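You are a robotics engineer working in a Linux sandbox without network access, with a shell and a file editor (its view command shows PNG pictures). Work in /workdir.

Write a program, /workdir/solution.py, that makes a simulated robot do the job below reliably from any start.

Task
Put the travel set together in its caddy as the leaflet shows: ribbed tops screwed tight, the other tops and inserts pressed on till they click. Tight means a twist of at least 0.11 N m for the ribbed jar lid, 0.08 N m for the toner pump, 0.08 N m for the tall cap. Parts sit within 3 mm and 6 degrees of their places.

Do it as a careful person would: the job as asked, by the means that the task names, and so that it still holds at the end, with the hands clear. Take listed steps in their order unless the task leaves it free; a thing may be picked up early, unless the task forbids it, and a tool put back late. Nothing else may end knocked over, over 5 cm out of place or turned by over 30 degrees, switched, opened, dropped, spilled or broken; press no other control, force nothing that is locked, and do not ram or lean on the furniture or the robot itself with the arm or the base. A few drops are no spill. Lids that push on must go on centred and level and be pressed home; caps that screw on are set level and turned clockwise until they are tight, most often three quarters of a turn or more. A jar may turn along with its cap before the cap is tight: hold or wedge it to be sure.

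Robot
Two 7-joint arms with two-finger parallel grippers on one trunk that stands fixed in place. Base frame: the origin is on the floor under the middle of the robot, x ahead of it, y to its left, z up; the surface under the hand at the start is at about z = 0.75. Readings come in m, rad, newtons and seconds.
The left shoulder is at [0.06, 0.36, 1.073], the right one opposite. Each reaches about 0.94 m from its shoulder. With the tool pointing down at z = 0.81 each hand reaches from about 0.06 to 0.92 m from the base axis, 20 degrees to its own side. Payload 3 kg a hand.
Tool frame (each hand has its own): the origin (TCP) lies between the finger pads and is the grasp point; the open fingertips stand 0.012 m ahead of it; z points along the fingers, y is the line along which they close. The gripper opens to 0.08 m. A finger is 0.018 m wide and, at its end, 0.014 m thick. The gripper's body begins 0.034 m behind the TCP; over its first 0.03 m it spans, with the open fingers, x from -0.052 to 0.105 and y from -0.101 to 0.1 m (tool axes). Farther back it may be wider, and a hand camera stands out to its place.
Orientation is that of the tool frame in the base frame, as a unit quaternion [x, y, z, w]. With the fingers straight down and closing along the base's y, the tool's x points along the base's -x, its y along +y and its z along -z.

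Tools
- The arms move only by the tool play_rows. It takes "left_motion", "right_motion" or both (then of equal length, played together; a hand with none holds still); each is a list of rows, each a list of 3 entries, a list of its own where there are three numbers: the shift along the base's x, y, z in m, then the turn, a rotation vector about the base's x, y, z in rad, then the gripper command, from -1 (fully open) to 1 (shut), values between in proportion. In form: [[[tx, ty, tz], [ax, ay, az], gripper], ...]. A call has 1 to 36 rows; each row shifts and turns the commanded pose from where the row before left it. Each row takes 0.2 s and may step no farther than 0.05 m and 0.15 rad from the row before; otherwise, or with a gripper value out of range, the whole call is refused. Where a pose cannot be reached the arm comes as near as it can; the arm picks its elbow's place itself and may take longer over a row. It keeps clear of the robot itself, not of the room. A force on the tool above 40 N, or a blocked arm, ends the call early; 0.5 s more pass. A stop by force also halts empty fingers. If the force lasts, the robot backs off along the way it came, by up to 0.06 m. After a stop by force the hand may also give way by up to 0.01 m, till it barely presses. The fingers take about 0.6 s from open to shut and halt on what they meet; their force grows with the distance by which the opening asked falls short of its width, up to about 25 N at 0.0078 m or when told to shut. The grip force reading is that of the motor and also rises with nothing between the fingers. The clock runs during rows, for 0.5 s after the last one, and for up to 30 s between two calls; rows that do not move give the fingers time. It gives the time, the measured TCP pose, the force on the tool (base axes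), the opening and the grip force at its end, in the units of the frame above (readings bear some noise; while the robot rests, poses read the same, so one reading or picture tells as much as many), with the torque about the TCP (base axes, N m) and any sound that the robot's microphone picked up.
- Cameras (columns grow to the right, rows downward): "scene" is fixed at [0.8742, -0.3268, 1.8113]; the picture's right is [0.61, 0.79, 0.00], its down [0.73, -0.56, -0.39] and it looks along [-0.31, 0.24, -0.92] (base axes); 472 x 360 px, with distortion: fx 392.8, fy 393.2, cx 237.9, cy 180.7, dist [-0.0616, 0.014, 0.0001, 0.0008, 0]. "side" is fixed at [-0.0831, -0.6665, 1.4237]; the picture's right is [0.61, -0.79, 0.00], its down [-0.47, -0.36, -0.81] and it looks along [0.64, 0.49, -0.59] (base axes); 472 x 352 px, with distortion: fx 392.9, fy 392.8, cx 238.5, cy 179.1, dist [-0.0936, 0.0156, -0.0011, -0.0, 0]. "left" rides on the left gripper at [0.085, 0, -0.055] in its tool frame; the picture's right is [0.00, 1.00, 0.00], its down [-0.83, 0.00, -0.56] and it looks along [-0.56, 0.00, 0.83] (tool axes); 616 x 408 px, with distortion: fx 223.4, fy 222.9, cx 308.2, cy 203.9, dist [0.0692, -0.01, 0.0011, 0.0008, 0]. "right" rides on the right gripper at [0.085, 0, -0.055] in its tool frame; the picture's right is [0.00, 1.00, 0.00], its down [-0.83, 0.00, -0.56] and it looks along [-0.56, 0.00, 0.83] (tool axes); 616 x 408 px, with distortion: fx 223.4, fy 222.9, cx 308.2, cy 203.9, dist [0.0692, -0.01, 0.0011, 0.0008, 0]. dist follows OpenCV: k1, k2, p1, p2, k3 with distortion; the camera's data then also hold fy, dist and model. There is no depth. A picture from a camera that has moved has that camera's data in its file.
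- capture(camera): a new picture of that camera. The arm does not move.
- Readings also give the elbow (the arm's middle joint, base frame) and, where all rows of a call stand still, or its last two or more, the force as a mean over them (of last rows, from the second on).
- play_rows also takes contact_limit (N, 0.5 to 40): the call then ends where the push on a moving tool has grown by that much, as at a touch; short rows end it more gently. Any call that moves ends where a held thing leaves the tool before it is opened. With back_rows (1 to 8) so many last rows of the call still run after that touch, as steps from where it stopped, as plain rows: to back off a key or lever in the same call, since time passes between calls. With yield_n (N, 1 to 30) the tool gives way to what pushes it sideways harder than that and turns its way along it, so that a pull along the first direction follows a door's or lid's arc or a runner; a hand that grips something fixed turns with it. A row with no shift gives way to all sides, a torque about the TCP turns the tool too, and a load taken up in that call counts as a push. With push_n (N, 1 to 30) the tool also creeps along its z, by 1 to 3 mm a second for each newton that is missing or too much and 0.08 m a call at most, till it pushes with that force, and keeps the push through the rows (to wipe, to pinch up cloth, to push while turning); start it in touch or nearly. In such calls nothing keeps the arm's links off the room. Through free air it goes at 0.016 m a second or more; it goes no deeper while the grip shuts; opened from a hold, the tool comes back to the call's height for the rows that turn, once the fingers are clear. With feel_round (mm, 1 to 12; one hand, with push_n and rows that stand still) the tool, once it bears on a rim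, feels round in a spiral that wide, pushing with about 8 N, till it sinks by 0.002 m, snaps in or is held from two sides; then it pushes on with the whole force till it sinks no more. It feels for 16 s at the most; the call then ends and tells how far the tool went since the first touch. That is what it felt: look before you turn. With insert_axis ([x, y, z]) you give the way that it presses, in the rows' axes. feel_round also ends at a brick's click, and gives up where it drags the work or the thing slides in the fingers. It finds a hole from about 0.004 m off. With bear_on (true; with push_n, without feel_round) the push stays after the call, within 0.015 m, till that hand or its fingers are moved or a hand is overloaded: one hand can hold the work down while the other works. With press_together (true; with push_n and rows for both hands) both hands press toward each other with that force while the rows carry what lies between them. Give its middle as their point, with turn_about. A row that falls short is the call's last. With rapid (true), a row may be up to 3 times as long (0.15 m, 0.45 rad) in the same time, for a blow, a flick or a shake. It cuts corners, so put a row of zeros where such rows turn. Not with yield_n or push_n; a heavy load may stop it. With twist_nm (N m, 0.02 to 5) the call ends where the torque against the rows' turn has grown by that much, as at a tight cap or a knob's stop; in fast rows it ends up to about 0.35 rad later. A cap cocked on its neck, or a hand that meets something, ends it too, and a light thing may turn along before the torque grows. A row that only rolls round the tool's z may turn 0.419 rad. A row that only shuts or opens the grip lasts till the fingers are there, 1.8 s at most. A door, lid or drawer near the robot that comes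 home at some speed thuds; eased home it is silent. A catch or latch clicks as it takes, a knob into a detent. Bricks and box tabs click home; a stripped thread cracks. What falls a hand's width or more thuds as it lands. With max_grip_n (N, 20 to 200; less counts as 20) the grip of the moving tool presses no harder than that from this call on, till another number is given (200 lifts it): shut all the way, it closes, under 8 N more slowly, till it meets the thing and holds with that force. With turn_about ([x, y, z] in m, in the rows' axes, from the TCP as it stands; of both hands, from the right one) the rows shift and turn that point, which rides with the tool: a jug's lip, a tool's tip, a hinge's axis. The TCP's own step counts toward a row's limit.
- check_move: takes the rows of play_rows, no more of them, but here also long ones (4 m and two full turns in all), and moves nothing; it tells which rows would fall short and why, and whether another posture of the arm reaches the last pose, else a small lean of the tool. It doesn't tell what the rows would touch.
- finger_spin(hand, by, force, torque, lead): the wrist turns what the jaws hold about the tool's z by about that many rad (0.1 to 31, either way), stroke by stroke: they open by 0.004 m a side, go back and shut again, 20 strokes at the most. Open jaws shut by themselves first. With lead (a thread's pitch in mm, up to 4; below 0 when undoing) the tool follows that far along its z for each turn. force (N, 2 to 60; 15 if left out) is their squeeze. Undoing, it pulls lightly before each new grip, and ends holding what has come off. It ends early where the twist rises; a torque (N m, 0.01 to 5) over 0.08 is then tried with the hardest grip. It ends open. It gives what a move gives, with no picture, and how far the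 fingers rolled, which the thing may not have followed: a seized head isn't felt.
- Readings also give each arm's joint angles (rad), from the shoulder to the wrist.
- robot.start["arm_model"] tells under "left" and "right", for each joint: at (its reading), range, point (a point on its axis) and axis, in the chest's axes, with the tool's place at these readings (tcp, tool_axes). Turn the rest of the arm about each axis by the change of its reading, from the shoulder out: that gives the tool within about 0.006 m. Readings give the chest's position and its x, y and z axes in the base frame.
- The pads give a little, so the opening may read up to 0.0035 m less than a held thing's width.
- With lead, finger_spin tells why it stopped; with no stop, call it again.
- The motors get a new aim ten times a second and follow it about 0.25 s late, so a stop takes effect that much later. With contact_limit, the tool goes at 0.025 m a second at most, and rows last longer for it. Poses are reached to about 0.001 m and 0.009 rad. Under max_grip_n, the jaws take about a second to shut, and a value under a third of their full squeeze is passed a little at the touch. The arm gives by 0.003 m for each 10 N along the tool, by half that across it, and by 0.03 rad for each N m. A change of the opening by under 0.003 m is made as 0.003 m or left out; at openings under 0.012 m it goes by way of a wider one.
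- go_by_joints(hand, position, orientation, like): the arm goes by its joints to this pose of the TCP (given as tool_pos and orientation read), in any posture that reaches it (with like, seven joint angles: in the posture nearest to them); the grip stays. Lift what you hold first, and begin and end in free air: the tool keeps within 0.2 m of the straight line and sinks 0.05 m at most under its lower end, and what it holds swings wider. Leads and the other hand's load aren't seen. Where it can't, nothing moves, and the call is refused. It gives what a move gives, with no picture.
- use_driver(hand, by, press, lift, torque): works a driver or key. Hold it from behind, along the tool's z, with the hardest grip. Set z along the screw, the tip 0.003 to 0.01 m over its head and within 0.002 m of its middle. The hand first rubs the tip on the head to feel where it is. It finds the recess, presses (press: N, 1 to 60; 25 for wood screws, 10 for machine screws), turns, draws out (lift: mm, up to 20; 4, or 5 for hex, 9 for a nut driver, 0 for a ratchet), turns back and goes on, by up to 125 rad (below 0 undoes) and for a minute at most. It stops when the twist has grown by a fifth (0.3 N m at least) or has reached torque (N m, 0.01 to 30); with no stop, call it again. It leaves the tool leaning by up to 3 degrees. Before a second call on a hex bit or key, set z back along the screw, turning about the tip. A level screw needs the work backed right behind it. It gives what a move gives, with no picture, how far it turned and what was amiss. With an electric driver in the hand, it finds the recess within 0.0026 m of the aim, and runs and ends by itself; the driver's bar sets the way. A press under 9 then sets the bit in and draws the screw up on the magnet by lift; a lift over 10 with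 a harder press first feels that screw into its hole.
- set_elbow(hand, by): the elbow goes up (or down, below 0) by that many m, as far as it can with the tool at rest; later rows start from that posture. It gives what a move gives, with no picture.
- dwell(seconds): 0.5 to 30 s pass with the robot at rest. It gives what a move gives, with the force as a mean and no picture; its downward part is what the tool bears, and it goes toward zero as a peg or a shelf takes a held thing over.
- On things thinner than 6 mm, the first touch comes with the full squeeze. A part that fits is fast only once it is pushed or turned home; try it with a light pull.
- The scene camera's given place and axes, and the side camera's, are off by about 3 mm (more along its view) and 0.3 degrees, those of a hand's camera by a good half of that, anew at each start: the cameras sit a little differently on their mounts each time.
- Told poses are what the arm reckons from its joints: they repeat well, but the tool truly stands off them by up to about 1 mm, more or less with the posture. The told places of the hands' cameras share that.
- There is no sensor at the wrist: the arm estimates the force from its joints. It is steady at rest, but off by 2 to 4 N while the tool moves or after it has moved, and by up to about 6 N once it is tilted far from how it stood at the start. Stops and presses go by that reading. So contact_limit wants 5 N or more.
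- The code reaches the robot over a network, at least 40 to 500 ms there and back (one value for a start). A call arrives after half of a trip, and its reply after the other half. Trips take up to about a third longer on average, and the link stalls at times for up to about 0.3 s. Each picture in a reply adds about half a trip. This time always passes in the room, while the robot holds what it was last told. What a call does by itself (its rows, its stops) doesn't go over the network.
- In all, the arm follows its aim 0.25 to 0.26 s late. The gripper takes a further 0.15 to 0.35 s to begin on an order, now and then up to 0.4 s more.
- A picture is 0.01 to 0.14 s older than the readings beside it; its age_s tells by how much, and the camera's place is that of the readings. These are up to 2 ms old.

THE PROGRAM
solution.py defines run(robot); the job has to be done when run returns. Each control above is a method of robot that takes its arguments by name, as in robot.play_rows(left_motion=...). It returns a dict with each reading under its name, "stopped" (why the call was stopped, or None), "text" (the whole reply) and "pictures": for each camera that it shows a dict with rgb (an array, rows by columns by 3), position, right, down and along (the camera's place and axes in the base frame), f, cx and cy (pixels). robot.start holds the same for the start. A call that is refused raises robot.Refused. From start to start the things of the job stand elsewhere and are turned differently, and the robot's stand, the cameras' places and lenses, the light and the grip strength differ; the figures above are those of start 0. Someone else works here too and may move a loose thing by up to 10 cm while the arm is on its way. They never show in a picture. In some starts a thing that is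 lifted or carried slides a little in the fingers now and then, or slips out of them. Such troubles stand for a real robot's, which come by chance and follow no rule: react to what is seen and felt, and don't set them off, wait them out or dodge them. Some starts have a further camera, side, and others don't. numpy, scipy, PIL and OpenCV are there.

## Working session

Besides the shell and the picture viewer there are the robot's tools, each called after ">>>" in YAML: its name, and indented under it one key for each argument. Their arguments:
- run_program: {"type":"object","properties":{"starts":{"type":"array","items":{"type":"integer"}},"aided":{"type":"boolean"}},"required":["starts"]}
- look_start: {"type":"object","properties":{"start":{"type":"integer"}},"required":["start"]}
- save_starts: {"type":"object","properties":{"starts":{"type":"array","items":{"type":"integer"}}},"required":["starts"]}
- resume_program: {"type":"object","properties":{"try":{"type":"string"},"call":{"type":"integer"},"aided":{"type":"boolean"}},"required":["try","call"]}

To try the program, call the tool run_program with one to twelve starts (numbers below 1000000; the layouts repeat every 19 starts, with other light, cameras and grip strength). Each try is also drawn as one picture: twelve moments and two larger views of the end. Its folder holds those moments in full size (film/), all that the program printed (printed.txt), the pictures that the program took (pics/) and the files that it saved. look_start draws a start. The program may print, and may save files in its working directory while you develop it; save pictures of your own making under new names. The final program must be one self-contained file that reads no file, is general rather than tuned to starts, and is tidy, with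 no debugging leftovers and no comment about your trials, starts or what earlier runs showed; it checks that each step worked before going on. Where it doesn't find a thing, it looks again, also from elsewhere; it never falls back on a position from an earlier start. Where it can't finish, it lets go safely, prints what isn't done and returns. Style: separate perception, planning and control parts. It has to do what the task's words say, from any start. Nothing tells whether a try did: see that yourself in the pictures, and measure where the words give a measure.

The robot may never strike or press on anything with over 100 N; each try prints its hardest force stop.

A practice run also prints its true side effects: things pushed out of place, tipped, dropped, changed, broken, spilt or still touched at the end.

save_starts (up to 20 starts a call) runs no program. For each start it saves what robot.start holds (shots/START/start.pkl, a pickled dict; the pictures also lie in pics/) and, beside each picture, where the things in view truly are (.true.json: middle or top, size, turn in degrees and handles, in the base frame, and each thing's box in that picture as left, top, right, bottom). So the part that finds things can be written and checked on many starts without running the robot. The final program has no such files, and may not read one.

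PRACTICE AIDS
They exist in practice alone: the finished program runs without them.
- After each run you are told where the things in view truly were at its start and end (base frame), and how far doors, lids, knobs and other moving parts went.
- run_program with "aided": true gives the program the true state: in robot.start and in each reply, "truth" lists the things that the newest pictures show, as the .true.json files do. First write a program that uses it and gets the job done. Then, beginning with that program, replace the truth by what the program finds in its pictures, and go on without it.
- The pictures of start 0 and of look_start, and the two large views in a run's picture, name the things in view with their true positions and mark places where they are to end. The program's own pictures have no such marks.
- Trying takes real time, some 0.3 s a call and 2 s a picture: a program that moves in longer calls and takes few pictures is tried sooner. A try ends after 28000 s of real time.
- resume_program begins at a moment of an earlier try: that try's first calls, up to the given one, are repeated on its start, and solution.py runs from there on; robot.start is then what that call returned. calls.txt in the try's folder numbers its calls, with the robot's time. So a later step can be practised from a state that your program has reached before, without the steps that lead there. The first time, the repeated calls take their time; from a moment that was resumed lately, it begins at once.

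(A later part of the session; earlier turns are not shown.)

```bash
cd /workdir && sed -n 260,500p src/d2_planner.py; cat src/e1_arm.py
```

```text
        ignore = (name, "pump stand") if name == "toner pump" else (name,)
        costs = crowding(self.room(tools, hull(STEPS[name].width + FINGER_PLAY, standoff(name)), ignore))
        return costs + np.min([self.strain(hand, tools)[0] for hand in hands] + [np.full(len(tools), np.inf)], axis=0)

    def releases(self, name, grip, goals):
        """The tool poses that leave a part so gripped at one of the goals, and their costs."""
        tools = goals.poses @ inverse(grip.pose)
        keep = (lean_of(tools) < STEEPEST) & np.isfinite(goals.costs)
        keep &= goals.kind == "floor" or abs(grip.width - STEPS[name].width) < 2 * MM
        tools, boxes = tools[keep], hull(grip.width + FINGER_PLAY, standoff(name))
        costs = goals.costs[keep] + lean_of(tools) ** 2 + crowding(self.room(tools, boxes, (name, *goals.near)))
        best = np.argsort(costs)[:min(40, np.isfinite(costs).sum())]
        return tools[best], costs[best]

    def transfer(self, name, goals):
        """The best plan that brings a part from where it is to one of the goals, or None."""
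        tools, kinds, costs = self.grasps(name, goals.kind == "seat")
        plans = []
        for grip in dict.fromkeys(kinds[np.argsort(costs)]):
            picks = np.flatnonzero(kinds == grip)
            if plans and costs[picks].min() > min(cost for cost, _ in plans) - 0.5:
                break
            drops, drop_costs = self.releases(name, grip, goals)
            for hand in HANDS if len(drops) else ():
                (pick_strain, before), (drop_strain, after) = self.strain(hand, tools[picks]), self.strain(hand, drops)
                total = (costs[picks] + pick_strain)[:, None] + drop_costs + drop_strain
                total += 0.3 * np.abs(before[:, None] - after).max(2) + 0.1 * np.abs(before - Kinematics.REST).sum(1)[:, None]
                best = picks[total.min(1).argmin()]
                if np.isfinite(total.min()):
                    plans.append((total.min(), Transfer(name, hand, tools[best], grip, goals)))
        return min(plans, key=lambda plan: plan[0])[1] if plans else None

    def release(self, hand, posture, name, grip, goals):
        """The best tool pose for leaving a held part at one of the goals, or None."""
        tools, costs = self.releases(name, grip, goals)
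        if not len(tools):
            return None
        strain, postures = self.strain(hand, tools)
        costs = costs + strain + 0.5 * np.abs(postures - posture).max(1)
        return tools[costs.argmin()] if np.isfinite(costs.min()) else None

    def rests(self, name, shun=()):
        """The places for putting a part aside, away from the points to shun: upright ones first, then lying ones."""
        if name != "toner pump":
            yield self.upright_rests(name, shun)
        elif name not in self.scene.poses or tilt_of(self.scene.poses[name]) > 30 * DEG:
            if np.isfinite(self.onward_cost(name, self.scene.socket(name, "stand"))):
                yield self.socket(name, "stand")
            elif "toner bottle" in self.scene.placed:
                yield self.socket(name, "neck")
        yield self.lying_rests(name, shun)

    def relocation(self, name, shun=()):
        """A plan that puts a part aside, or None."""
        return next(filter(None, (self.transfer(name, goals) for goals in self.rests(name, shun))), None)

    def own_move(self, name):
        """A plan that takes the part to its seat or else to a better place to start from."""
        plan = self.transfer(name, self.socket(name, "seat")) if tilt_of(self.scene.poses[name]) < 26 * DEG else None
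        return plan or self.relocation(name)

    def supposing(self, changes):
        """A planner for the scene with some things elsewhere, or gone where their pose is None."""
        other = copy.copy(self)
        other.scene = copy.copy(self.scene)
        other.scene.poses = {name: T for name, T in {**self.scene.poses, **changes}.items() if T is not None}
        return other

    def best_grasp_cost(self, name):
        tools, _, costs = (np.concatenate(both) for both in zip(self.grasps(name, True), self.grasps(name, False)))
        best = np.argsort(costs)[:150]
        return min((costs[best] + self.strain(hand, tools[best])[0]).min() for hand in HANDS) if len(best) else np.inf

    def free_run(self, name, way):
        """How far a part can slide in a direction until it meets a thing, a mat's edge or the table's."""
        shape, T, slabs = SHAPES[name], self.scene.poses[name], self.scene.slabs
        points, cloud = apply(inverse(T), self.scene.obstacles((name,))), apply(T, shape.sparse_cloud)
        gap = min(shape.distance(points).min(), 5 * MM) - 2 * MM
        floor = max(floor_under(cloud, slabs).max(), cloud[:, 2].min() + 2 * MM)
        for run in np.arange(0, 0.15, 5 * MM):
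            inland = cv2.pointPolygonTest(self.scene.table.astype(np.float32), (apply(T, shape.heart) + run * way)[:2].tolist(), True)
            if (shape.distance(points - run * way @ T[:3, :3]).min() < gap or inland < shape.reach + 0.02
                    or floor_under(cloud + run * way, slabs).max() > floor):
                break
        return run - 5 * MM

    def pushers(self, name, way):
        """Tool poses that have the shut fingertips low down just behind a part, with a flat side toward it."""
        shape, T, across = SHAPES[name], self.scene.poses[name], np.cross(UP, way)
        cloud, heart, tips = apply(T, shape.cloud), apply(T, shape.heart), box_corners(gripper_boxes(0)[:2])
        behind = ((heart - cloud) @ way)[np.abs((cloud - heart) @ across) < 12 * MM].max()
        tools = []
        for yaw, lean, roll in itertools.product(range(0, 360, 90), (0, -20, 20, -40, 40), (0, -20, 20)):
            R = turn((heading(way) + yaw * DEG) * UP) @ turn([roll * DEG, 0, 0]) @ pointing_down(0, lean * DEG)
            corners = tips @ R.T
            place = heart - (behind + SHOVE_GAP + (corners @ way).max()) * way - (corners.mean(0) @ across) * across
            floor = max(floor_under(place, self.scene.slabs[:-1], 25 * MM), cloud[:, 2].min())
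            lows = np.arange(floor + 3 * MM, max(heart[2], floor + 4 * MM), 6 * MM)
            tools += [pose(R, [*place[:2], low - corners[:, 2].min()]) for low in lows]
        tools = np.array(tools)
        return tools[distance_to_boxes(cloud, tools, hull(0, standoff(name))) > 0]

    def shoves(self, name, way):
        """The plans for pushing a part ever farther in a direction, with their costs.

        A push may fall short, so it is judged by the worse of its last two stages."""
        shape, T, tools = SHAPES[name], self.scene.poses[name], self.pushers(name, way)
        costs = lean_of(tools) ** 2 + 100 * (tools[:, 2, 3] - TABLE) + crowding(self.room(tools, hull(0, standoff(name)), (name,)))
        before = HOPELESS
        for length in np.arange(0.015, self.free_run(name, way) - SHOVE_GAP, 0.015):
            ends, there = tools.copy(), shifted(T, length * way)
            ends[:, :3, 3] += (length + SHOVE_GAP) * way
            fine = np.isfinite(costs) & (self.room(ends, hull(0), (name,)) > 0)
            tools, ends, costs = tools[fine], ends[fine], costs[fine]
            if not fine.any():
                return
            clearance = shape.distance(apply(inverse(there), self.scene.obstacles((name,)))).min()
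            after = min(self.supposing({name: there}).best_grasp_cost(name), HOPELESS)
            outcome, before = (after + max(before, after)) / 2 - 300 * min(clearance, 0.03) + 15 * length, after
            for hand in HANDS:
                total = outcome + costs + self.strain(hand, tools)[0] + self.strain(hand, ends)[0]
                if np.isfinite(total.min()):
                    yield total.min(), Shove(name, hand, tools[total.argmin()], (length + SHOVE_GAP) * way)

    def shove(self, name):
        """The best plan that pushes a part to where it can be grasped, or at least has more room, or None."""
        T = self.scene.poses[name]
        standing = tilt_of(T) < 30 * DEG
        angles = heading(T[:3, 0 if standing else 2]) + np.arange(0, 360, 30 if standing and not SHAPES[name].square else 90) * DEG
        plans = [plan for angle in angles for plan in self.shoves(name, level(angle))]
        return min(plans, key=lambda plan: plan[0])[1] if plans else None

    def next_move(self, name):
        """The next plan on the way to seating a part. Parts that block it, or that it would shut in, are moved first."""
        seat, place = self.scene.seat(name), self.scene.poses[name][:3, 3]
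        seated = self.supposing({name: seat})
        for other in self.scene.loose_near([seat[:3, 3]], name):
            plan = np.isinf(seated.best_grasp_cost(other)) and self.relocation(other, [seat[:3, 3]])
            if plan:
                return plan
        blockers = self.scene.loose_near([place, seat[:3, 3]], name)
        for means, count in itertools.product((Planner.own_move, Planner.shove), range(len(blockers) + 1)):
            plan = means(self.supposing(dict.fromkeys(blockers[:count])), name)
            if plan and count:
                plan = next(filter(None, (self.relocation(other, [place, seat[:3, 3]]) for other in reversed(blockers[:count]))), None)
            if plan:
                return plan
        return None

    def opening(self, name, tool, width, most=2 * FINGER_PLAY):
        """A finger opening for going round a part: up to so much more than its width, as far as there is room."""
        for opening in np.minimum(width + np.arange(most, FINGER_PLAY + MM, -FINGER_PLAY / 2), 0.08):
            if self.room(tool[None], hull(opening, standoff(name)), (name,))[0] > 2 * MM:
                return opening
        return min(width + FINGER_PLAY, 0.08)

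    def still_fits(self, name, tool, opening):
        """Whether a grasp that has been adjusted keeps the hand off the other things."""
        return self.room(tool[None], hull(opening, standoff(name)), (name,))[0] > -MM

    def lift(self, name, T):
        """How far a part at that pose has to rise to be clear of the things round it."""
        points, shape = apply(inverse(T), self.scene.obstacles((name,))), SHAPES[name]
        points = points[np.linalg.norm(points - shape.middle, axis=1) < shape.reach + 0.1]
        rises = np.arange(0.02, 0.1, 0.01)
        return next((rise for rise in rises if shape.distance(points - rise * T[2, :3]).min(initial=1) > 6 * MM), 0.1)

    def viewpoint(self, hand, posture, eye, target):
        """A tool pose that has the camera at about that place, with the target well in view, or None."""
        axes = np.array([pointing_down(yaw * DEG, lean * DEG) for yaw in range(0, 360, 20) for lean in range(0, 41, 10)])
        sight = unit(target - eye) @ (axes @ CAMERA_MOUNT[:3, :3])
        costs = 2 * (sight[:, 0] / 0.55) ** 4 + 2 * ((sight[:, 1] + 0.12) / 0.25) ** 4
        for height in (0, 0.04, 0.08):
            tools = np.array([pose(R, eye + height * UP - R @ CAMERA_MOUNT[:3, 3]) for R in axes[costs < 4]])
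            if len(tools):
                strain, postures = self.strain(hand, tools)
                total = costs[costs < 4] + strain + np.abs(postures - posture).max(1)
                total[self.room(tools, hull(0.08)) < ROOMY] = np.inf
                if np.isfinite(total.min()):
                    return tools[total.argmin()]
        return None

    def second_view(self, hand, tool, target, boxes, bound_for=None):
        """A tool pose near the given one from which the camera sees the target from another side."""
        eye = apply(tool, CAMERA_MOUNT[:3, 3])
        toward = (target - eye) * [1, 1, 0]
        nearer = toward * max(0.0, 1 - 0.025 / max(np.linalg.norm(toward), MM))
        aside = 0.07 * unit(tool[:3, 1] * [1, 1, 0])
        shifts = [nearer, aside, -aside] if np.linalg.norm(nearer) > 0.045 and lean_of(tool) < 25 * DEG else [aside, -aside]
        tools = np.array([shifted(tool, shift + height * UP) for height in (0.015, 0.045) for shift in shifts])
        fine = np.isfinite(self.strain(hand, tools, bound_for)[0]) & (self.room(tools, boxes) > 8 * MM)
        return tools[fine.argmax()] if fine.any() else raised(tool, 0.06)

    def turning_range(self, hand, posture, tool, name):
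        """How far a hand round a seated part can turn about the vertical, clockwise and the other way."""
        arm, boxes = self.kinematics[hand], hull(STEPS[name].width + FINGER_PLAY)
        ranges, sense = [], np.sign(arm.forward(posture)[1][0, 6, 2])
        for way in (-1, 1):
            angles = np.arange(0, max(way * sense * (limit[6] - posture[6]) for limit in (arm.low, arm.high)) - 0.3, 5 * DEG)
            tools = np.reshape([turned_about(tool, way * angle * UP, tool[:3, 3]) for angle in angles], (-1, 4, 4))
            blocked = np.flatnonzero(self.room(tools, boxes, (name, "caddy", *self.scene.stack(name))) < MM)
            ranges.append(max(0, (blocked[0] if len(blocked) else len(angles)) - 1) * 5 * DEG)
        return ranges

    def route(self, hand, posture, start, goal, boxes, bound_for=None):
        """A way to the goal that rises no higher than it must and ends in a good posture, or None."""
        arm = self.kinematics[hand]
        (wanted,), (slack,) = arm.relaxed(goal, bound_for)
        direct = None
        for height in np.arange(max(start[2, 3], goal[2, 3]), 1.2, 0.015):
            corners = [start, self.lifted(hand, start, height), self.lifted(hand, goal, height), goal]
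            if self.room(waypoints(corners[1:3], 0.015, 0.12), boxes).min() > 0.8 * ROOMY:
                postures = arm.follow(posture, corners)
                if postures is not None and self.arm_clear(hand, postures).all():
                    direct = Route(corners[1:])
                    if np.abs(postures[-1] - wanted).max() < 0.6 and arm.slack(postures[-1]) > min(0.3, slack - 0.1):
                        return direct
                break
        return (slack > 0 and self.swing_route(hand, posture, start, wanted, goal, boxes)) or direct

    def swing_route(self, hand, posture, start, wanted, goal, boxes):
        """A route that goes by the joints, high above the things, or None."""
        arm = self.kinematics[hand]
        for height in np.arange(0.94, 1.15, 0.05):
            leaving, landing = self.lifted(hand, start, height), self.lifted(hand, goal, height)
            up, down = arm.follow(posture, [start, leaving]), arm.follow(wanted, [goal, landing])
            if up is None or down is None:
                continue
            postures = np.linspace(up[-1], down[-1], 30)
            tools = np.array([raised(T, -0.02) for T in arm.tools(postures)])
            if self.room(tools, boxes).min() >= ROOMY and self.arm_clear(hand, postures).all():
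                return Route([leaving], down[-1], [landing, goal])
        return None




# ======================================================================================================================
# Control
# ======================================================================================================================

ROWS_PER_CALL = 36
GIVE = 0.4 * MM  # how far the arm gives for each newton along the tool
TOUCH = 7


class Setback(Exception):
    """A step did not go as planned, so the next one has to be planned anew."""


class Slip(Setback):
    """A held part has left the fingers."""

    def __init__(self, name, place):
        super().__init__(f"the {name} slipped out of the fingers")
        self.name, self.place = name, place


class ThreadFeel:
    """Tells from short turning steps under a push when a cap is tight.

    The cap then stops sinking along its thread. If its bottle is wedged, the twist rises until the fingers slip round
    the cap, and slipping fingers sink much faster than the thread would take them."""

    PITCH = 3 * MM

    def __init__(self):
        self.height, self.steps, self.tight = None, [], False

    def note(self, angle, height, torque, wedged):
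        if self.height:
            self.steps.append((angle, self.height - height, torque))
        self.height = height
        if len(self.steps) > 1:
            angles, sinks, torques = np.transpose(self.steps[::-1])
            recent = np.searchsorted(np.cumsum(angles), 110 * DEG) + 1
            stalled = recent <= len(angles) and sinks[:recent].sum() < 0.45 * self.PITCH * angles[:recent].sum() / (2 * np.pi)
            self.tight = stalled or wedged and (sinks[:2].sum() > 1.2 * MM or torques[:2].min() > 0.4)


class Arm:
    """One arm with its gripper and its camera. Moves are reckoned from its aim, the pose that it was last told."""

    def __init__(self, robot, hand):
        self.robot, self.hand = robot, hand
        self.mount, self.gain, self.offsets = CAMERA_MOUNT, np.ones(3, np.float32), []
        self.load = self.grip = None
        self.opening, self.clicked, self.parked = 0.08, False, False
        self.read(robot.start)
        self.aim = self.tool

    @property
    def boxes(self):
        return hull(self.width, 0, self.load, self.grip)

    def read(self, reply):
        self.tool = pose(Rotation.from_quat(reply[f"{self.hand}_orientation"]).as_matrix(), reply[f"{self.hand}_tool_pos"])
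        self.posture = np.array(reply[f"{self.hand}_joint angles"])
        self.force, self.torque = np.array(reply[f"{self.hand}_wrist_force"]), np.array(reply[f"{self.hand}_torque"])
        self.width, self.stopped = reply[f"{self.hand}_width"], reply.get("stopped")
        self.clicked |= "snap" in str(reply.get("heard"))
        if self.load and self.width < self.grip.width - 6 * MM:
            name, self.load = self.load, None
            raise Slip(name, self.tool[:3, 3])

    def look(self):
        """A picture from the hand's camera, whose told place is brought in line with the tool's readings."""
        picture = self.robot.capture(camera=self.hand)["pictures"][self.hand]
        view = View(picture, self.hand, self.width, self.mount, self.load and (SHAPES[self.load], self.grip.pose))
        self.offsets.append(self.tool[:3, 3] - view.tool[:3, 3])
        view.tool, view.gain = shifted(view.tool, np.mean(self.offsets, 0)), self.gain
        return view

    def calibrate(self, views):
        """Learns the camera's place and colours from pictures of the mats taken with the fingers wide open."""
        mount, support = find_mount(views)
        self.mount, self.gain = mount if support > 0.3 else self.mount, colour_gain(views)
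        for view in views:
            view.recalibrate(self.mount, self.gain)

    def play(self, poses, **options):
        """Plays a row from each pose to the next, and tells whether the arm got through without a stop."""
        rows = [[(B[:3, 3] - A[:3, 3]).tolist(), rotvec_of(B[:3, :3] @ A[:3, :3].T).tolist(), 1 - self.opening / 0.04]
                for A, B in itertools.pairwise(poses)]
        self.stopped = None
        try:
            while rows and not self.stopped:
                call, rows = rows[:ROWS_PER_CALL], rows[ROWS_PER_CALL:]
                self.read(self.robot.play_rows(**{f"{self.hand}_motion": call}, **options))
        finally:
            self.aim = self.aim_after(poses, options.get("push_n"))
        return not self.stopped

    def aim_after(self, poses, push):
        """A stop leaves the aim where the tool is, and a push below that. In free air it is drawn toward the readings,
        which scatter about it."""
        goal, gap = poses[-1], poses[-1][:3, 3] - self.tool[:3, 3]
        if self.stopped or np.linalg.norm(gap) > 12 * MM or turn_between(goal, self.tool) > 3 * DEG:
            return self.tool
        if push:
            return raised(goal, -gap[2] - GIVE * push)
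        free = self.force[2] < 4 and differ(poses[0], goal)
        return blend(goal, self.tool, free * (0.3 if np.linalg.norm(gap) < 2 * MM else 0.7))

    def move(self, *corners, step=0.04, **options):
        """Moves straight from corner to corner, with a pause at each so as not to cut it."""
        legs = [waypoints(ends, step, 0.14) for ends in itertools.pairwise([self.aim, *corners]) if differ(*ends)]
        return self.play([T for leg in legs for T in leg] or [self.aim], **options)

    def swing(self, goal, posture):
        """Goes to a pose by the joints, and tells whether the robot agreed to."""
        try:
            self.read(self.robot.go_by_joints(hand=self.hand, position=goal[:3, 3].tolist(), like=posture.tolist(),
                                              orientation=Rotation.from_matrix(goal[:3, :3]).as_quat().tolist()))
        except self.robot.Refused:
            return False
        self.aim = self.tool
        return True

    def set_opening(self, opening, **options):
        self.opening = opening
        self.play([self.aim] * 3, **options)

    def hold(self, name, grip):
        """Shuts the fingers on a part, and tells whether they met something of its width."""
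        self.set_opening(0.0, max_grip_n=200)
        if abs(self.width - grip.width + 0.5 * MM) < 3 * MM:
            self.load, self.grip = name, grip
        return self.load is not None

    def let_go(self, opening):
        self.ease()
        self.load = None
        self.set_opening(opening)

    def meets(self, width):
        """Narrows the opening, and tells whether there is a thing of that width between the fingers."""
        self.set_opening(max(width - 8 * MM, 0))
        return self.width > max(width - 4.5 * MM, 2 * MM)

    def ease(self):
        """Takes the push off that a contact has left."""
        rise = max(self.tool[2, 3] - self.aim[2, 3], GIVE * self.force[2] * (self.force[2] > 4))
        if rise > MM:
            self.move(raised(self.aim, rise))

    def press(self, forces, bottom):
        """Presses straight down, to that height at most, with one force after the other until there is a click."""
        for force in forces:
            if not self.clicked:
                self.move(raised(self.aim, bottom - self.aim[2, 3] - 1.3 * GIVE * force), step=MM, contact_limit=force)
                self.ease()

    def twist(self, angle, axis, step, **options):
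        """Turns the tool about the vertical through a point, and tells by how much it did."""
        start = self.aim
        angles = np.linspace(0, angle, int(np.ceil(abs(angle) / step)) + 1)
        self.play([turned_about(start, part * UP, axis) for part in angles], **options)
        return angle / 2 + wrapped(heading(self.aim[:3, 1]) - heading(start[:3, 1]) - angle / 2)
```

```bash
cd /workdir && cat src/e2_assembler.py; cat z_dev.py
```

```text
OVERVIEWS = {"right": [(0.34, -0.32), (0.5, -0.25)], "left": [(0.34, 0.24), (0.5, 0.15)]}
ROUND_A_MAT = [(-0.1, 0.13), (0.07, 0.1), (0.07, -0.1), (-0.1, -0.1), (-0.06, -0.26)]
ROUND_A_SPOT = [(-0.09, 0.08), (0.05, 0.0), (-0.09, -0.08)]
RIGHT_MAT_PARTS = {"roller ball", "talc shaker", "brush handle", "tall cap", "sifter", "brush head", "talc cap", "wide cover"}
ATTEMPTS = 14
STROKES = 140


class Assembler:
    """Does the job part by part, with one arm at work and the other parked."""

    def __init__(self, robot):
        chest = pose(np.array(robot.start["chest axes"]).T, robot.start["chest position"])
        self.arms = {hand: Arm(robot, hand) for hand in HANDS}
        self.scene = Scene()
        self.observer = Observer(self.scene)
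        self.planner = Planner(self.scene, {hand: Kinematics(robot.start["arm_model"][hand], chest) for hand in HANDS})

    # Getting about

    def go(self, arm, goal, bound_for=None):
        """Takes a hand to a pose, over the things on the table, in a posture that suits the pose it is bound for."""
        route = self.planner.route(arm.hand, arm.posture, arm.aim, goal, arm.boxes, bound_for)
        if route is None:
            raise Setback(f"there is no way for the {arm.hand} hand")
        arm.parked = False
        if arm.move(*route.first) and route.posture is not None:
            self.swing(arm, route.posture, route.then[0])
            arm.move(*route.then)
        if arm.stopped or np.linalg.norm(arm.tool[:3, 3] - goal[:3, 3]) > 10 * MM:
            arm.move(raised(arm.aim, 0.03))
            raise Setback(f"the {arm.hand} hand did not get through")

    def swing(self, arm, posture, goal, splits=2):
        """Goes by the joints, in several parts if the robot finds no way for the whole."""
        if arm.swing(goal, posture):
            return
        if not splits:
            raise Setback(f"the {arm.hand} arm cannot change its posture")
        halfway = (arm.posture + posture) / 2
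        self.swing(arm, halfway, self.planner.kinematics[arm.hand].tools(halfway)[0], splits - 1)
        self.swing(arm, posture, goal, splits - 1)

    def park(self, arm):
        if not arm.parked:
            self.go(arm, PARKED[arm.hand])
            arm.parked = True

    def use(self, hand):
        """The arm of that hand, once the other one is out of its way."""
        self.park(self.arms[HANDS[hand == "left"]])
        return self.arms[hand]

    def nearest_first(self, place):
        return sorted(HANDS, key=lambda hand: np.linalg.norm(self.planner.kinematics[hand].points[0] - place))

    # Looking

    def look_from(self, arm, goal, bound_for=None):
        self.go(arm, goal, bound_for)
        return arm.look()

    def look_around(self, arm, centre, places):
        """Pictures from above the places, which are given from a centre, outward being the hand's own side."""
        views, centre = [], np.array([*centre[:2], TABLE])
        for ahead, outward in places:
            offset = np.array([ahead, outward if arm.hand == "left" else -outward, 0])
            goal = self.planner.viewpoint(arm.hand, arm.posture, centre + offset + 0.24 * UP, centre + offset * [0, 0.7, 0])
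            if goal is not None:
                views.append(self.look_from(arm, goal))
        return views

    def inspect(self, arm, name, tool, hover, target, opening):
        """On the way to a tool pose, two pictures of a target: from aside, and from the hover pose with that opening."""
        aside = self.planner.second_view(arm.hand, hover, target, np.vstack([arm.boxes, hull(opening)]), tool)
        first = self.look_from(arm, aside, tool)
        arm.opening = opening
        views = [first, self.look_from(arm, hover, tool)]
        self.observer.check_neighbours(views, name)
        return views

    def overview(self):
        """Finds the fixtures roughly, from high above, and returns each hand's pictures."""
        views = {hand: [] for hand in HANDS}
        for attempt in range(2):
            for hand, places in OVERVIEWS.items():
                arm, axes = self.use(hand), pointing_down(0, 10 * DEG)
                views[hand].append(self.look_from(arm, pose(axes, np.array([*places[attempt], 1.17]) - axes @ CAMERA_MOUNT[:3, 3])))
                arm.calibrate(views[hand])
            if self.observer.find_fixtures(views["left"] + views["right"]):
                return views
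        raise Setback("the caddy, the mats or the leaflet are not to be seen")

    def survey(self):
        """Finds everything on the table. Each part is looked for round its usual mat first."""
        views = self.overview()
        for hand in HANDS:
            views[hand] += self.look_around(self.use(hand), self.scene.poses[f"{hand} mat"][:3, 3], ROUND_A_MAT)
            self.arms[hand].calibrate(views[hand])
        self.observer.find_fixtures(views["left"] + views["right"])
        for hand, (_, mat) in zip(HANDS, self.scene.mats):
            names = [name for name in STEPS if (name in RIGHT_MAT_PARTS) == (hand == "right")]
            self.observer.find_parts(names, views[hand], mat[:3, 3], 0.25)
        return True

    def search(self, name):
        """Looks for a missing part: first where it was last seen, then over both mats."""
        place = self.scene.missing[name]
        near, far = self.nearest_first(place)
        rounds = [(near, place, ROUND_A_SPOT, 0.2), *((hand, self.scene.poses[f"{hand} mat"][:3, 3], ROUND_A_MAT, 0.35) for hand in (near, far))]
        for hand, centre, places, reach in rounds:
            views = self.look_around(self.use(hand), centre, places)
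            if views:
                self.observer.check_neighbours(views)
                self.observer.find_parts(list(self.scene.missing), views, centre, reach)
            if name in self.scene.poses:
                return
        del self.scene.missing[name]

    def look_into(self, name):
        """Looks at a lying cap from both ends to see which of them is open."""
        T = self.scene.poses[name]
        heart, axis = apply(T, SHAPES[name].heart), level(heading(T[:3, 2]))
        arm, views = self.use(self.nearest_first(heart)[0]), []
        for way in (-1, 1):
            goal = self.planner.viewpoint(arm.hand, arm.posture, heart + way * 0.11 * axis + 0.14 * UP, heart)
            if goal is not None:
                views.append(self.look_from(arm, goal))
        if views and self.observer.confirm(name, views):
            self.observer.orient(name, views)

    # Picking and placing

    def approach(self, plan, opening):
        """Brings a hand to a part as planned, if a close look shows the part where it was thought to be.

        Returns the arm and the tool pose, adjusted to what was seen."""
        arm, name, shape = self.use(plan.hand), plan.name, SHAPES[plan.name]
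        expected = self.scene.poses[name]
        views = self.inspect(arm, name, plan.tool, backed_off(plan.tool, standoff(name)), apply(expected, shape.heart), opening)
        if not self.observer.confirm(name, views) or self.scene.missing:
            raise Setback(f"the {', '.join(self.scene.missing)} has been moved")
        tool = self.scene.poses[name] @ inverse(expected) @ plan.tool
        if apart(shape, self.scene.poses[name], expected) > 12 * MM or not self.planner.still_fits(name, tool, opening):
            raise Setback(f"the {name} is not quite where it seemed to be")
        self.planner.tried.append(tool)
        arm.move(backed_off(tool, standoff(name)), tool, contact_limit=TOUCH + 1)
        if np.linalg.norm(arm.tool[:3, 3] - tool[:3, 3]) > 3 * MM:
            arm.move(backed_off(tool, standoff(name)))
            raise Setback(f"the fingers met something on their way to the {name}")
        return arm, tool

    def pick(self, plan):
        """Takes a part up, and returns the arm that holds it."""
        name, opening = plan.name, self.planner.opening(plan.name, plan.tool, plan.grip.width)
        arm, tool = self.approach(plan, opening)
        if not arm.hold(name, plan.grip.displaced(inverse(arm.tool) @ tool)):
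            arm.set_opening(opening)
            arm.move(backed_off(tool, standoff(name)))
            raise Setback(f"the fingers did not get hold of the {name}")
        lift = self.planner.lift(name, self.scene.poses[name])
        del self.scene.poses[name]
        arm.move(raised(arm.aim, lift), step=0.015)
        return arm

    def shove(self, plan):
        """Pushes a part along. It then has to be found anew."""
        arm, tool = self.approach(plan, 0.0)
        arm.move(shifted(tool, plan.shift), step=4 * MM, contact_limit=TOUCH + 3)
        clear = shifted(arm.aim, -4 * MM * unit(plan.shift))
        self.scene.lose(plan.name, apply(self.scene.poses[plan.name], SHAPES[plan.name].heart) + clear[:3, 3] - tool[:3, 3])
        arm.move(clear, backed_off(clear, standoff(plan.name)), step=0.025)

    def release_pose(self, arm, goals):
        tool = self.planner.release(arm.hand, arm.posture, arm.load, arm.grip, goals)
        if tool is None:
            raise Setback(f"the {arm.load} cannot be brought to its place as it is held")
        return tool

    def check_grip(self, arm, view):
        arm.grip = Grip(self.observer.grip_seen(arm.load, arm.grip.pose, view), arm.grip.width)

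    def leave(self, arm, name, T):
        """Lets go of a part, which then has that pose, draws the hand back and feels whether it has clung to a pad."""
        width = arm.grip.width
        self.scene.put(name, T)
        for tries_left in (2, 1, 0):
            arm.let_go(self.planner.opening(name, arm.tool, width, WIDE_PLAY))
            start = arm.aim
            arm.move(backed_off(start, standoff(name)), step=0.025)
            if not (tries_left and arm.meets(width)):
                break
            arm.move(start, contact_limit=TOUCH)

    def set_down(self, arm, goals):
        """Stands or lays the held part on the table."""
        name = arm.load
        for _ in range(2):
            grip, tool = arm.grip.pose, self.release_pose(arm, goals)
            self.check_grip(arm, self.look_from(arm, raised(tool, 0.03), tool))
            if turn_between(arm.grip.pose, grip) < 4 * DEG:
                break
        T = tool @ grip
        tool = shifted(tool, T[:3, 3] - (tool @ arm.grip.pose)[:3, 3])
        arm.move(raised(tool, 8 * MM), contact_limit=TOUCH)
        if not arm.stopped:
            arm.move(raised(tool, -MM), step=1.5 * MM, contact_limit=TOUCH)
        if tilt_of(T) < 30 * DEG:
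            T = upright(T)
            T[2, 3] = floor_under(T[:3, 3], self.scene.mats)
        self.leave(arm, name, T)

    def find_socket(self, arm, kind):
        """Hovers over the socket of the held part, measures both, and returns the tool pose that seats the part."""
        name, shape = arm.load, SHAPES[arm.load]
        for _ in range(4):
            grip, depth = arm.grip.pose, self.scene.depth(name, kind)
            tool = self.release_pose(arm, self.planner.socket(name, kind))
            expected = tool @ grip
            views = self.inspect(arm, name, tool, raised(tool, depth + 0.02), expected[:3, 3] + depth * UP, 0.0)
            self.check_grip(arm, views[-1])
            if self.observer.follow_socket(name, kind, views):
                if turn_between(arm.grip.pose, grip) < 6 * DEG:
                    return aligned(shape, self.scene.socket(name, kind), expected) @ inverse(arm.grip.pose)
            elif kind != "stand":
                self.observer.find_caddy(self.look_around(arm, expected[:3, 3], ROUND_A_SPOT) or views)
        for part in self.scene.stack(name) * (kind != "stand"):
            self.scene.lose(part, self.scene.poses[part][:3, 3])
        raise Setback(f"the place for the {name} is not to be seen")

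    def feel_in(self, arm, rest, overrun, tolerance, spread):
        """Lowers the held part to its rest, and tells how far short of that it stopped.

        While it stops on a rim, it is set down again a little to each side in turn."""
        for way in (None, 0, 180, 60, 240, 120, 300):
            goal = rest if way is None else shifted(rest, spread * level(heading(rest[:3, 0]) + way * DEG))
            if way is not None:
                above = raised(arm.aim, 1.5 * MM + max(GIVE * arm.force[2], 0))
                arm.move(above, raised(goal, above[2, 3] - goal[2, 3]))
            arm.move(raised(goal, -overrun), step=(2.5 if arm.aim[2, 3] > rest[2, 3] + 0.03 else 1.5) * MM, contact_limit=TOUCH)
            short = arm.tool[2, 3] - rest[2, 3]
            if arm.clicked or short < tolerance:
                break
        return short

    def insert(self, arm, kind):
        """Brings the held part into its socket until it rests there, on its catch or on its thread.

        Returns the height of the TCP at which the part is right home."""
        name, step = arm.load, STEPS[arm.load]
        travel, fit = (step.travel, step.fit) if kind == "seat" else (8 * MM, "loose")
        for spread in (0.9 * MM, 1.7 * MM, 1.2 * MM):
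            tool, depth = self.find_socket(arm, kind), self.scene.depth(name, kind)
            arm.move(raised(tool, depth + 0.02), raised(tool, depth + 5 * MM), step=0.015)
            arm.clicked = False
            overrun, tolerance = (MM, 0.35 * (depth - travel)) if fit == "loose" else (3 * MM, min(2 * MM, (depth - travel) / 2))
            short = self.feel_in(arm, raised(tool, travel), overrun, tolerance, spread)
            if fit == "click" and short >= tolerance:
                arm.press((12, 18), max(tool[2, 3], arm.tool[2, 3] - travel) - MM)
            if arm.clicked or short < tolerance:
                return tool[2, 3]
            arm.move(raised(arm.aim, tool[2, 3] + depth + 0.015 - arm.aim[2, 3]), step=0.015)
        raise Setback(f"the {name} does not go in")

    # Making fast

    def click_on(self, arm, name, home):
        """Presses a part home, first in the grip and then with the shut fingertips, and tells whether it clicked."""
        seat = self.scene.seat(name)
        arm.press((12, 19, 25), home - MM)
        self.leave(arm, name, seat)
        if not arm.clicked:
            tips = apply(seat, [0, 0, SHAPES[name].height]) + 12 * MM * UP
            arm.set_opening(0.0)
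            arm.move(pose(pointing_down(heading(-arm.tool[:3, 0])), tips + (STEPS[name].travel + 6 * MM) * UP), step=0.02)
            arm.press((25, 34), tips[2] - MM)
            arm.move(raised(arm.aim, 0.035))
        return arm.clicked

    def grip_seated(self, arm, name, foot):
        """Grips a cap in the caddy whose foot is at that place."""
        tool, width = pose(pointing_down(heading(-arm.aim[:3, 0])), foot + STEPS[name].hold * UP), STEPS[name].width
        if arm.width < width:
            arm.set_opening(self.planner.opening(name, tool, width))
        arm.move(raised(tool, max(arm.aim[2, 3] - tool[2, 3], 0)), tool, contact_limit=TOUCH + 1)
        if not arm.hold(name, standing_grips(name, True)[0]):
            arm.set_opening(width + FINGER_PLAY)
            arm.move(raised(arm.aim, standoff(name)), step=0.025)
            self.scene.lose(name, foot)
            raise Setback(f"the fingers lost the {name}")

    def regrip(self, arm, name, foot, back):
        """Opens the fingers round a cap, turns them back by an angle and grips it again. Returns the angle reached."""
        arm.let_go(self.planner.opening(name, arm.tool, arm.grip.width, WIDE_PLAY))
        arm.set_opening(arm.grip.width + FINGER_PLAY)
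        back = arm.twist(back, foot, 0.14)
        self.grip_seated(arm, name, foot)
        return back

    def screw_on(self, arm, name, run):
        """Turns a cap clockwise, briskly for the run and then in short steps, and tells whether it came tight.

        A push keeps the caddy from turning along, and a round bottle until its thread is at its end."""
        step, seat = STEPS[name], self.scene.seat(name)
        thread, axis, square = 2 * np.pi * step.turns, seat[:3, 3], SHAPES[step.onto].square
        stride, options = (10 * DEG, dict(push_n=12, max_grip_n=24)) if square else (30 * DEG, dict(push_n=16))
        ahead, behind = self.planner.turning_range(arm.hand, arm.posture, arm.tool, name)
        turned, feel = 0.0, ThreadFeel()
        for _ in range(STROKES):
            if feel.tight or turned > 2 * thread + np.pi:
                break
            if ahead < stride * (1 if feel.height else 2):
                foot = axis + step.travel * max(1 - turned / thread, 0) * UP
                back = self.regrip(arm, name, foot, min(behind, max(run - turned, 0) + 20 * stride))
                ahead, behind, feel.height = ahead + back, behind - back, None
            if turned < run - stride:
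                done = -arm.twist(-min(ahead, run - turned), axis, 0.14, push_n=7, twist_nm=0.3)
                run = run * (not arm.stopped)
            else:
                done = -arm.twist(-min(ahead, stride), axis, 0.09, **options)
                feel.note(done, arm.tool[2, 3], arm.torque[2], square)
            turned, ahead, behind = turned + done, ahead - done, behind + done
        self.leave(arm, name, seat)
        return feel.tight

    def square_up(self, arm, name):
        """Turns a square bottle back to the middle of its well's play, by its cap."""
        for _ in range(3):
            bottle, seat = self.scene.poses[STEPS[name].onto], self.scene.seat(name)
            askew = wrapped(heading(bottle[:3, 0]) - heading(self.scene.poses["caddy"][:3, 0]), np.pi / 2)
            if abs(askew) < 2 * DEG:
                break
            self.grip_seated(arm, name, seat[:3, 3])
            arm.twist(-askew, seat[:3, 3], 0.03)
            self.leave(arm, name, seat)
            self.observer.follow_socket(name, "seat", [arm.look()])

    def look_at_seat(self, arm, name):
        """Looks at a part that has been put on its seat, if need be from a second side. Notes where it is."""
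        hover, views = arm.aim, [arm.look()]
        self.observer.measure_seated(name, views)
        if not self.scene.on_seat(name):
            aside = self.planner.second_view(arm.hand, hover, self.scene.seat(name)[:3, 3], arm.boxes)
            self.observer.measure_seated(name, [*views, self.look_from(arm, aside)])
            self.go(arm, hover)

    def screw_home(self, arm, name):
        """Screws a cap on, and once more if it is then seen to stand too high. Tells whether it came tight."""
        tight = self.screw_on(arm, name, 2 * np.pi * STEPS[name].turns - 35 * DEG)
        self.look_at_seat(arm, name)
        if self.scene.on_socket(name) and not self.scene.on_seat(name):
            self.grip_seated(arm, name, self.scene.poses[name][:3, 3])
            tight = self.screw_on(arm, name, 0)
        return tight and (name in self.scene.missing or self.scene.on_socket(name))

    def fasten(self, arm, name, home):
        """Lets the inserted part go or makes it fast. It counts as placed if it is heard, felt or seen to be so."""
        scene, step = self.scene, STEPS[name]
        if step.fit == "screw":
            sure = self.screw_home(arm, name)
        elif step.fit == "click":
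            sure = self.click_on(arm, name, home)
            if not sure:
                self.look_at_seat(arm, name)
        else:
            self.leave(arm, name, scene.seat(name))
            self.look_at_seat(arm, name)
            sure = scene.on_seat(name)
        if not sure:
            if step.fit == "loose" or not scene.on_socket(name):
                raise Setback(f"the {name} is not in its place")
            scene.doubtful.append(name)
        if step.onto != "caddy":
            scene.put(name, scene.seat(name))
        scene.placed.append(name)
        if step.fit == "screw" and SHAPES[step.onto].square:
            self.square_up(arm, name)

    # The job

    def deliver(self, arm, goals):
        """Takes the held part to one of the goals."""
        name, kind = arm.load, goals.kind
        if kind == "floor":
            self.set_down(arm, goals)
        elif kind == "seat":
            self.fasten(arm, name, self.insert(arm, kind))
        else:
            self.insert(arm, kind)
            self.leave(arm, name, self.scene.socket(name, kind))

    def put_aside(self, arm, urgency):
        """Frees a hand. The part is put where it can well be taken anew; failing that, anywhere."""
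        name = arm.load
        as_held = self.planner.rests_as_held(name, (arm.aim @ arm.grip.pose)[:3, :3])
        for goals in itertools.chain(self.planner.rests(name) if urgency < 2 else (), [as_held] * (urgency < 3)):
            if self.planner.release(arm.hand, arm.posture, name, arm.grip, goals) is not None:
                return self.deliver(arm, goals)
        start = arm.aim
        arm.move(raised(start, TABLE - start[2, 3]), step=5 * MM, contact_limit=TOUCH)
        self.scene.lose(name, arm.tool[:3, 3])
        arm.let_go(min(arm.grip.width + FINGER_PLAY, 0.08))
        arm.move(start)

    def free_hands(self):
        for arm, urgency in itertools.product(self.arms.values(), range(4)):
            if arm.load:
                self.attempt(self.put_aside, arm, urgency)

    def attempt(self, action, *arguments):
        """Does something that may go wrong in any way, and returns its result, or None if it did go wrong."""
        try:
            return action(*arguments)
        except Exception as setback:
            print(f"Setback: {setback}.")
            if isinstance(setback, Slip):
                self.scene.lose(setback.name, setback.place)

    def advance(self, name):
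        """Does the next thing on the way to placing a part, and tells whether there is nothing left to try."""
        scene = self.scene
        while scene.missing:
            self.search(next(iter(scene.missing)))
        plan = name in scene.poses and STEPS[name].onto in ("caddy", *scene.placed) and self.planner.next_move(name)
        if not plan:
            return True
        if SHAPES[plan.name].bore and lies(scene.poses[plan.name]) and plan.name not in scene.oriented:
            self.look_into(plan.name)
        elif isinstance(plan, Shove):
            self.shove(plan)
        else:
            self.deliver(self.pick(plan), plan.goals)
        return False

    def place(self, name):
        """Works on a part until it is in place, or there is nothing left to try."""
        if name not in self.scene.poses and name not in self.scene.missing:
            self.scene.lose(name, self.scene.poses["right mat" if name in RIGHT_MAT_PARTS else "left mat"][:3, 3])
        for _ in range(ATTEMPTS):
            stuck = self.attempt(self.advance, name)
            self.free_hands()
            if stuck or name in self.scene.placed:
                break

    def work(self):
        """Places the parts in the leaflet's order, and then comes back to those that gave trouble."""
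        if any(self.attempt(self.survey) for _ in range(2)):
            for _, (name, step) in itertools.product(range(3), STEPS.items()):
                if name not in self.scene.placed and step.onto in ("caddy", *self.scene.placed):
                    self.place(name)

    def finish(self):
        """Lets go of what is still held, takes the hands away and reports."""
        self.free_hands()
        for arm in self.arms.values():
            self.attempt(self.park, arm)
        left_over = [name for name in STEPS if name not in self.scene.placed]
        if left_over:
            print(f"Not done: {', '.join(left_over)}.")
        if self.scene.doubtful:
            print(f"In place, but not sure to be fast: {', '.join(self.scene.doubtful)}.")
        if not left_over and not self.scene.doubtful:
            print("The travel set is complete.")


def run(robot):
    assembler = Assembler(robot)
    try:
        assembler.work()
    finally:
        assembler.finish()


# ---- development only ----
import pickle, time, traceback, builtins
LOG, PICS, STATE = [], [0], {}
def print(*a):
    LOG.append(dict(op='print', t=STATE.get('t'), call=STATE.get('n'), args=(' '.join(map(str, a)),)))
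    import sys
    x = sys.exc_info()[1]
    if x is not None and not isinstance(x, Setback): LOG[-1]['args'] = ('CRASH ' + traceback.format_exc()[-900:],)
def _plain(x):
    if isinstance(x, View): return ('view', x.index, x.hand, x.opening, x.tool, x.mount, x.gain, x.load and (x.load_name, x.load[1]))
    if isinstance(x, Shape): return 'shape'
    if isinstance(x, (list, tuple)): return type(x)(_plain(v) for v in x)
    if isinstance(x, (Arm,)): return x.hand
    if isinstance(x, Transfer): return ('plan', x.name, x.hand, x.tool, x.grip.pose, x.grip.width, x.goals.kind)
    if isinstance(x, Goals): return x.kind
    if isinstance(x, Shove): return ('plan', x.name, x.hand, x.tool, x.shift, np.linalg.norm(x.shift), 'shove')
    if isinstance(x, Exception): return str(x)
    return x
def _wrap(cls, name, scene=True):
    f = getattr(cls, name)
    def g(self, *a, **k):
        S = self.scene; e = dict(op=name, t=STATE.get('t'), call=STATE.get('n'), args=_plain(a), before=dict(S.poses), placed=list(S.placed), truth=STATE.get('truth')); LOG.append(e); c = time.process_time()
        try:
            r = f(self, *a, **k); e['result'] = _plain(r); return r
        except Exception as x:
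            e['error'] = repr(x); raise
        finally:
            e['after'] = dict(S.poses); e['cpu'] = time.process_time() - c; e['t1'] = STATE.get('t'); e['call1'] = STATE.get('n')
    setattr(cls, name, g)
for _n in [n for n in vars(Observer) if not n.startswith('_') and n not in ('evidence', 'CLOSE', 'follow', 'follow_fixture', 'follow_caddy', 'find_part') and callable(getattr(Observer, n))]: _wrap(Observer, _n)
for _n in ('pick', 'insert', 'feel_in', 'set_down', 'click_on', 'screw_on', 'square_up', 'search', 'find_socket', 'place', 'survey', 'put_aside', 'shove', 'leave'):
    if hasattr(Assembler, _n): _wrap(Assembler, _n)
_wrap(Planner, 'next_move')
_look = Arm.look
def look(self):
    v = _look(self); v.index = STATE['n']; v.load_name = self.load; return v
Arm.look = look
class Recorder:
    def __init__(s, robot): s.r = robot; s.start = robot.start; s.Refused = robot.Refused; STATE['n'] = 0
    def __getattr__(s, name):
        def f(**k):
            e = dict(op='call', name=name, k=k); LOG.append(e)
            try: o = getattr(s.r, name)(**k)
            except s.Refused as x:
                e['refused'] = str(x); raise
            STATE['n'] += 1; STATE['t'] = o.get('time_s', STATE.get('t')); e['call'] = STATE['n']
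            if o.get('truth'): STATE['truth'] = o['truth']
            e['reply'] = {a: b for a, b in o.items() if a not in ('pictures', 'arm_model')}
            return o
        return f
_run, _init = run, Assembler.__init__
def init(self, robot): _init(self, robot); STATE['job'] = self
Assembler.__init__ = init
def run(robot):
    try: _run(Recorder(robot))
    except Exception: print('CRASH', traceback.format_exc())
    S = STATE['job'].scene; said = [e['args'][0] for e in LOG if e['op'] == 'print']
    builtins.print('t=%.0f cpu=%.0f setbacks=%d %s' % (STATE['t'], time.process_time(), sum(s.startswith('Setback') for s in said), ' '.join(s[:90] for s in said if not s.startswith('Setback'))))
    pickle.dump(dict(log=LOG, table=S.table, bare=S.bare), open('log.pkl', 'wb'))
```

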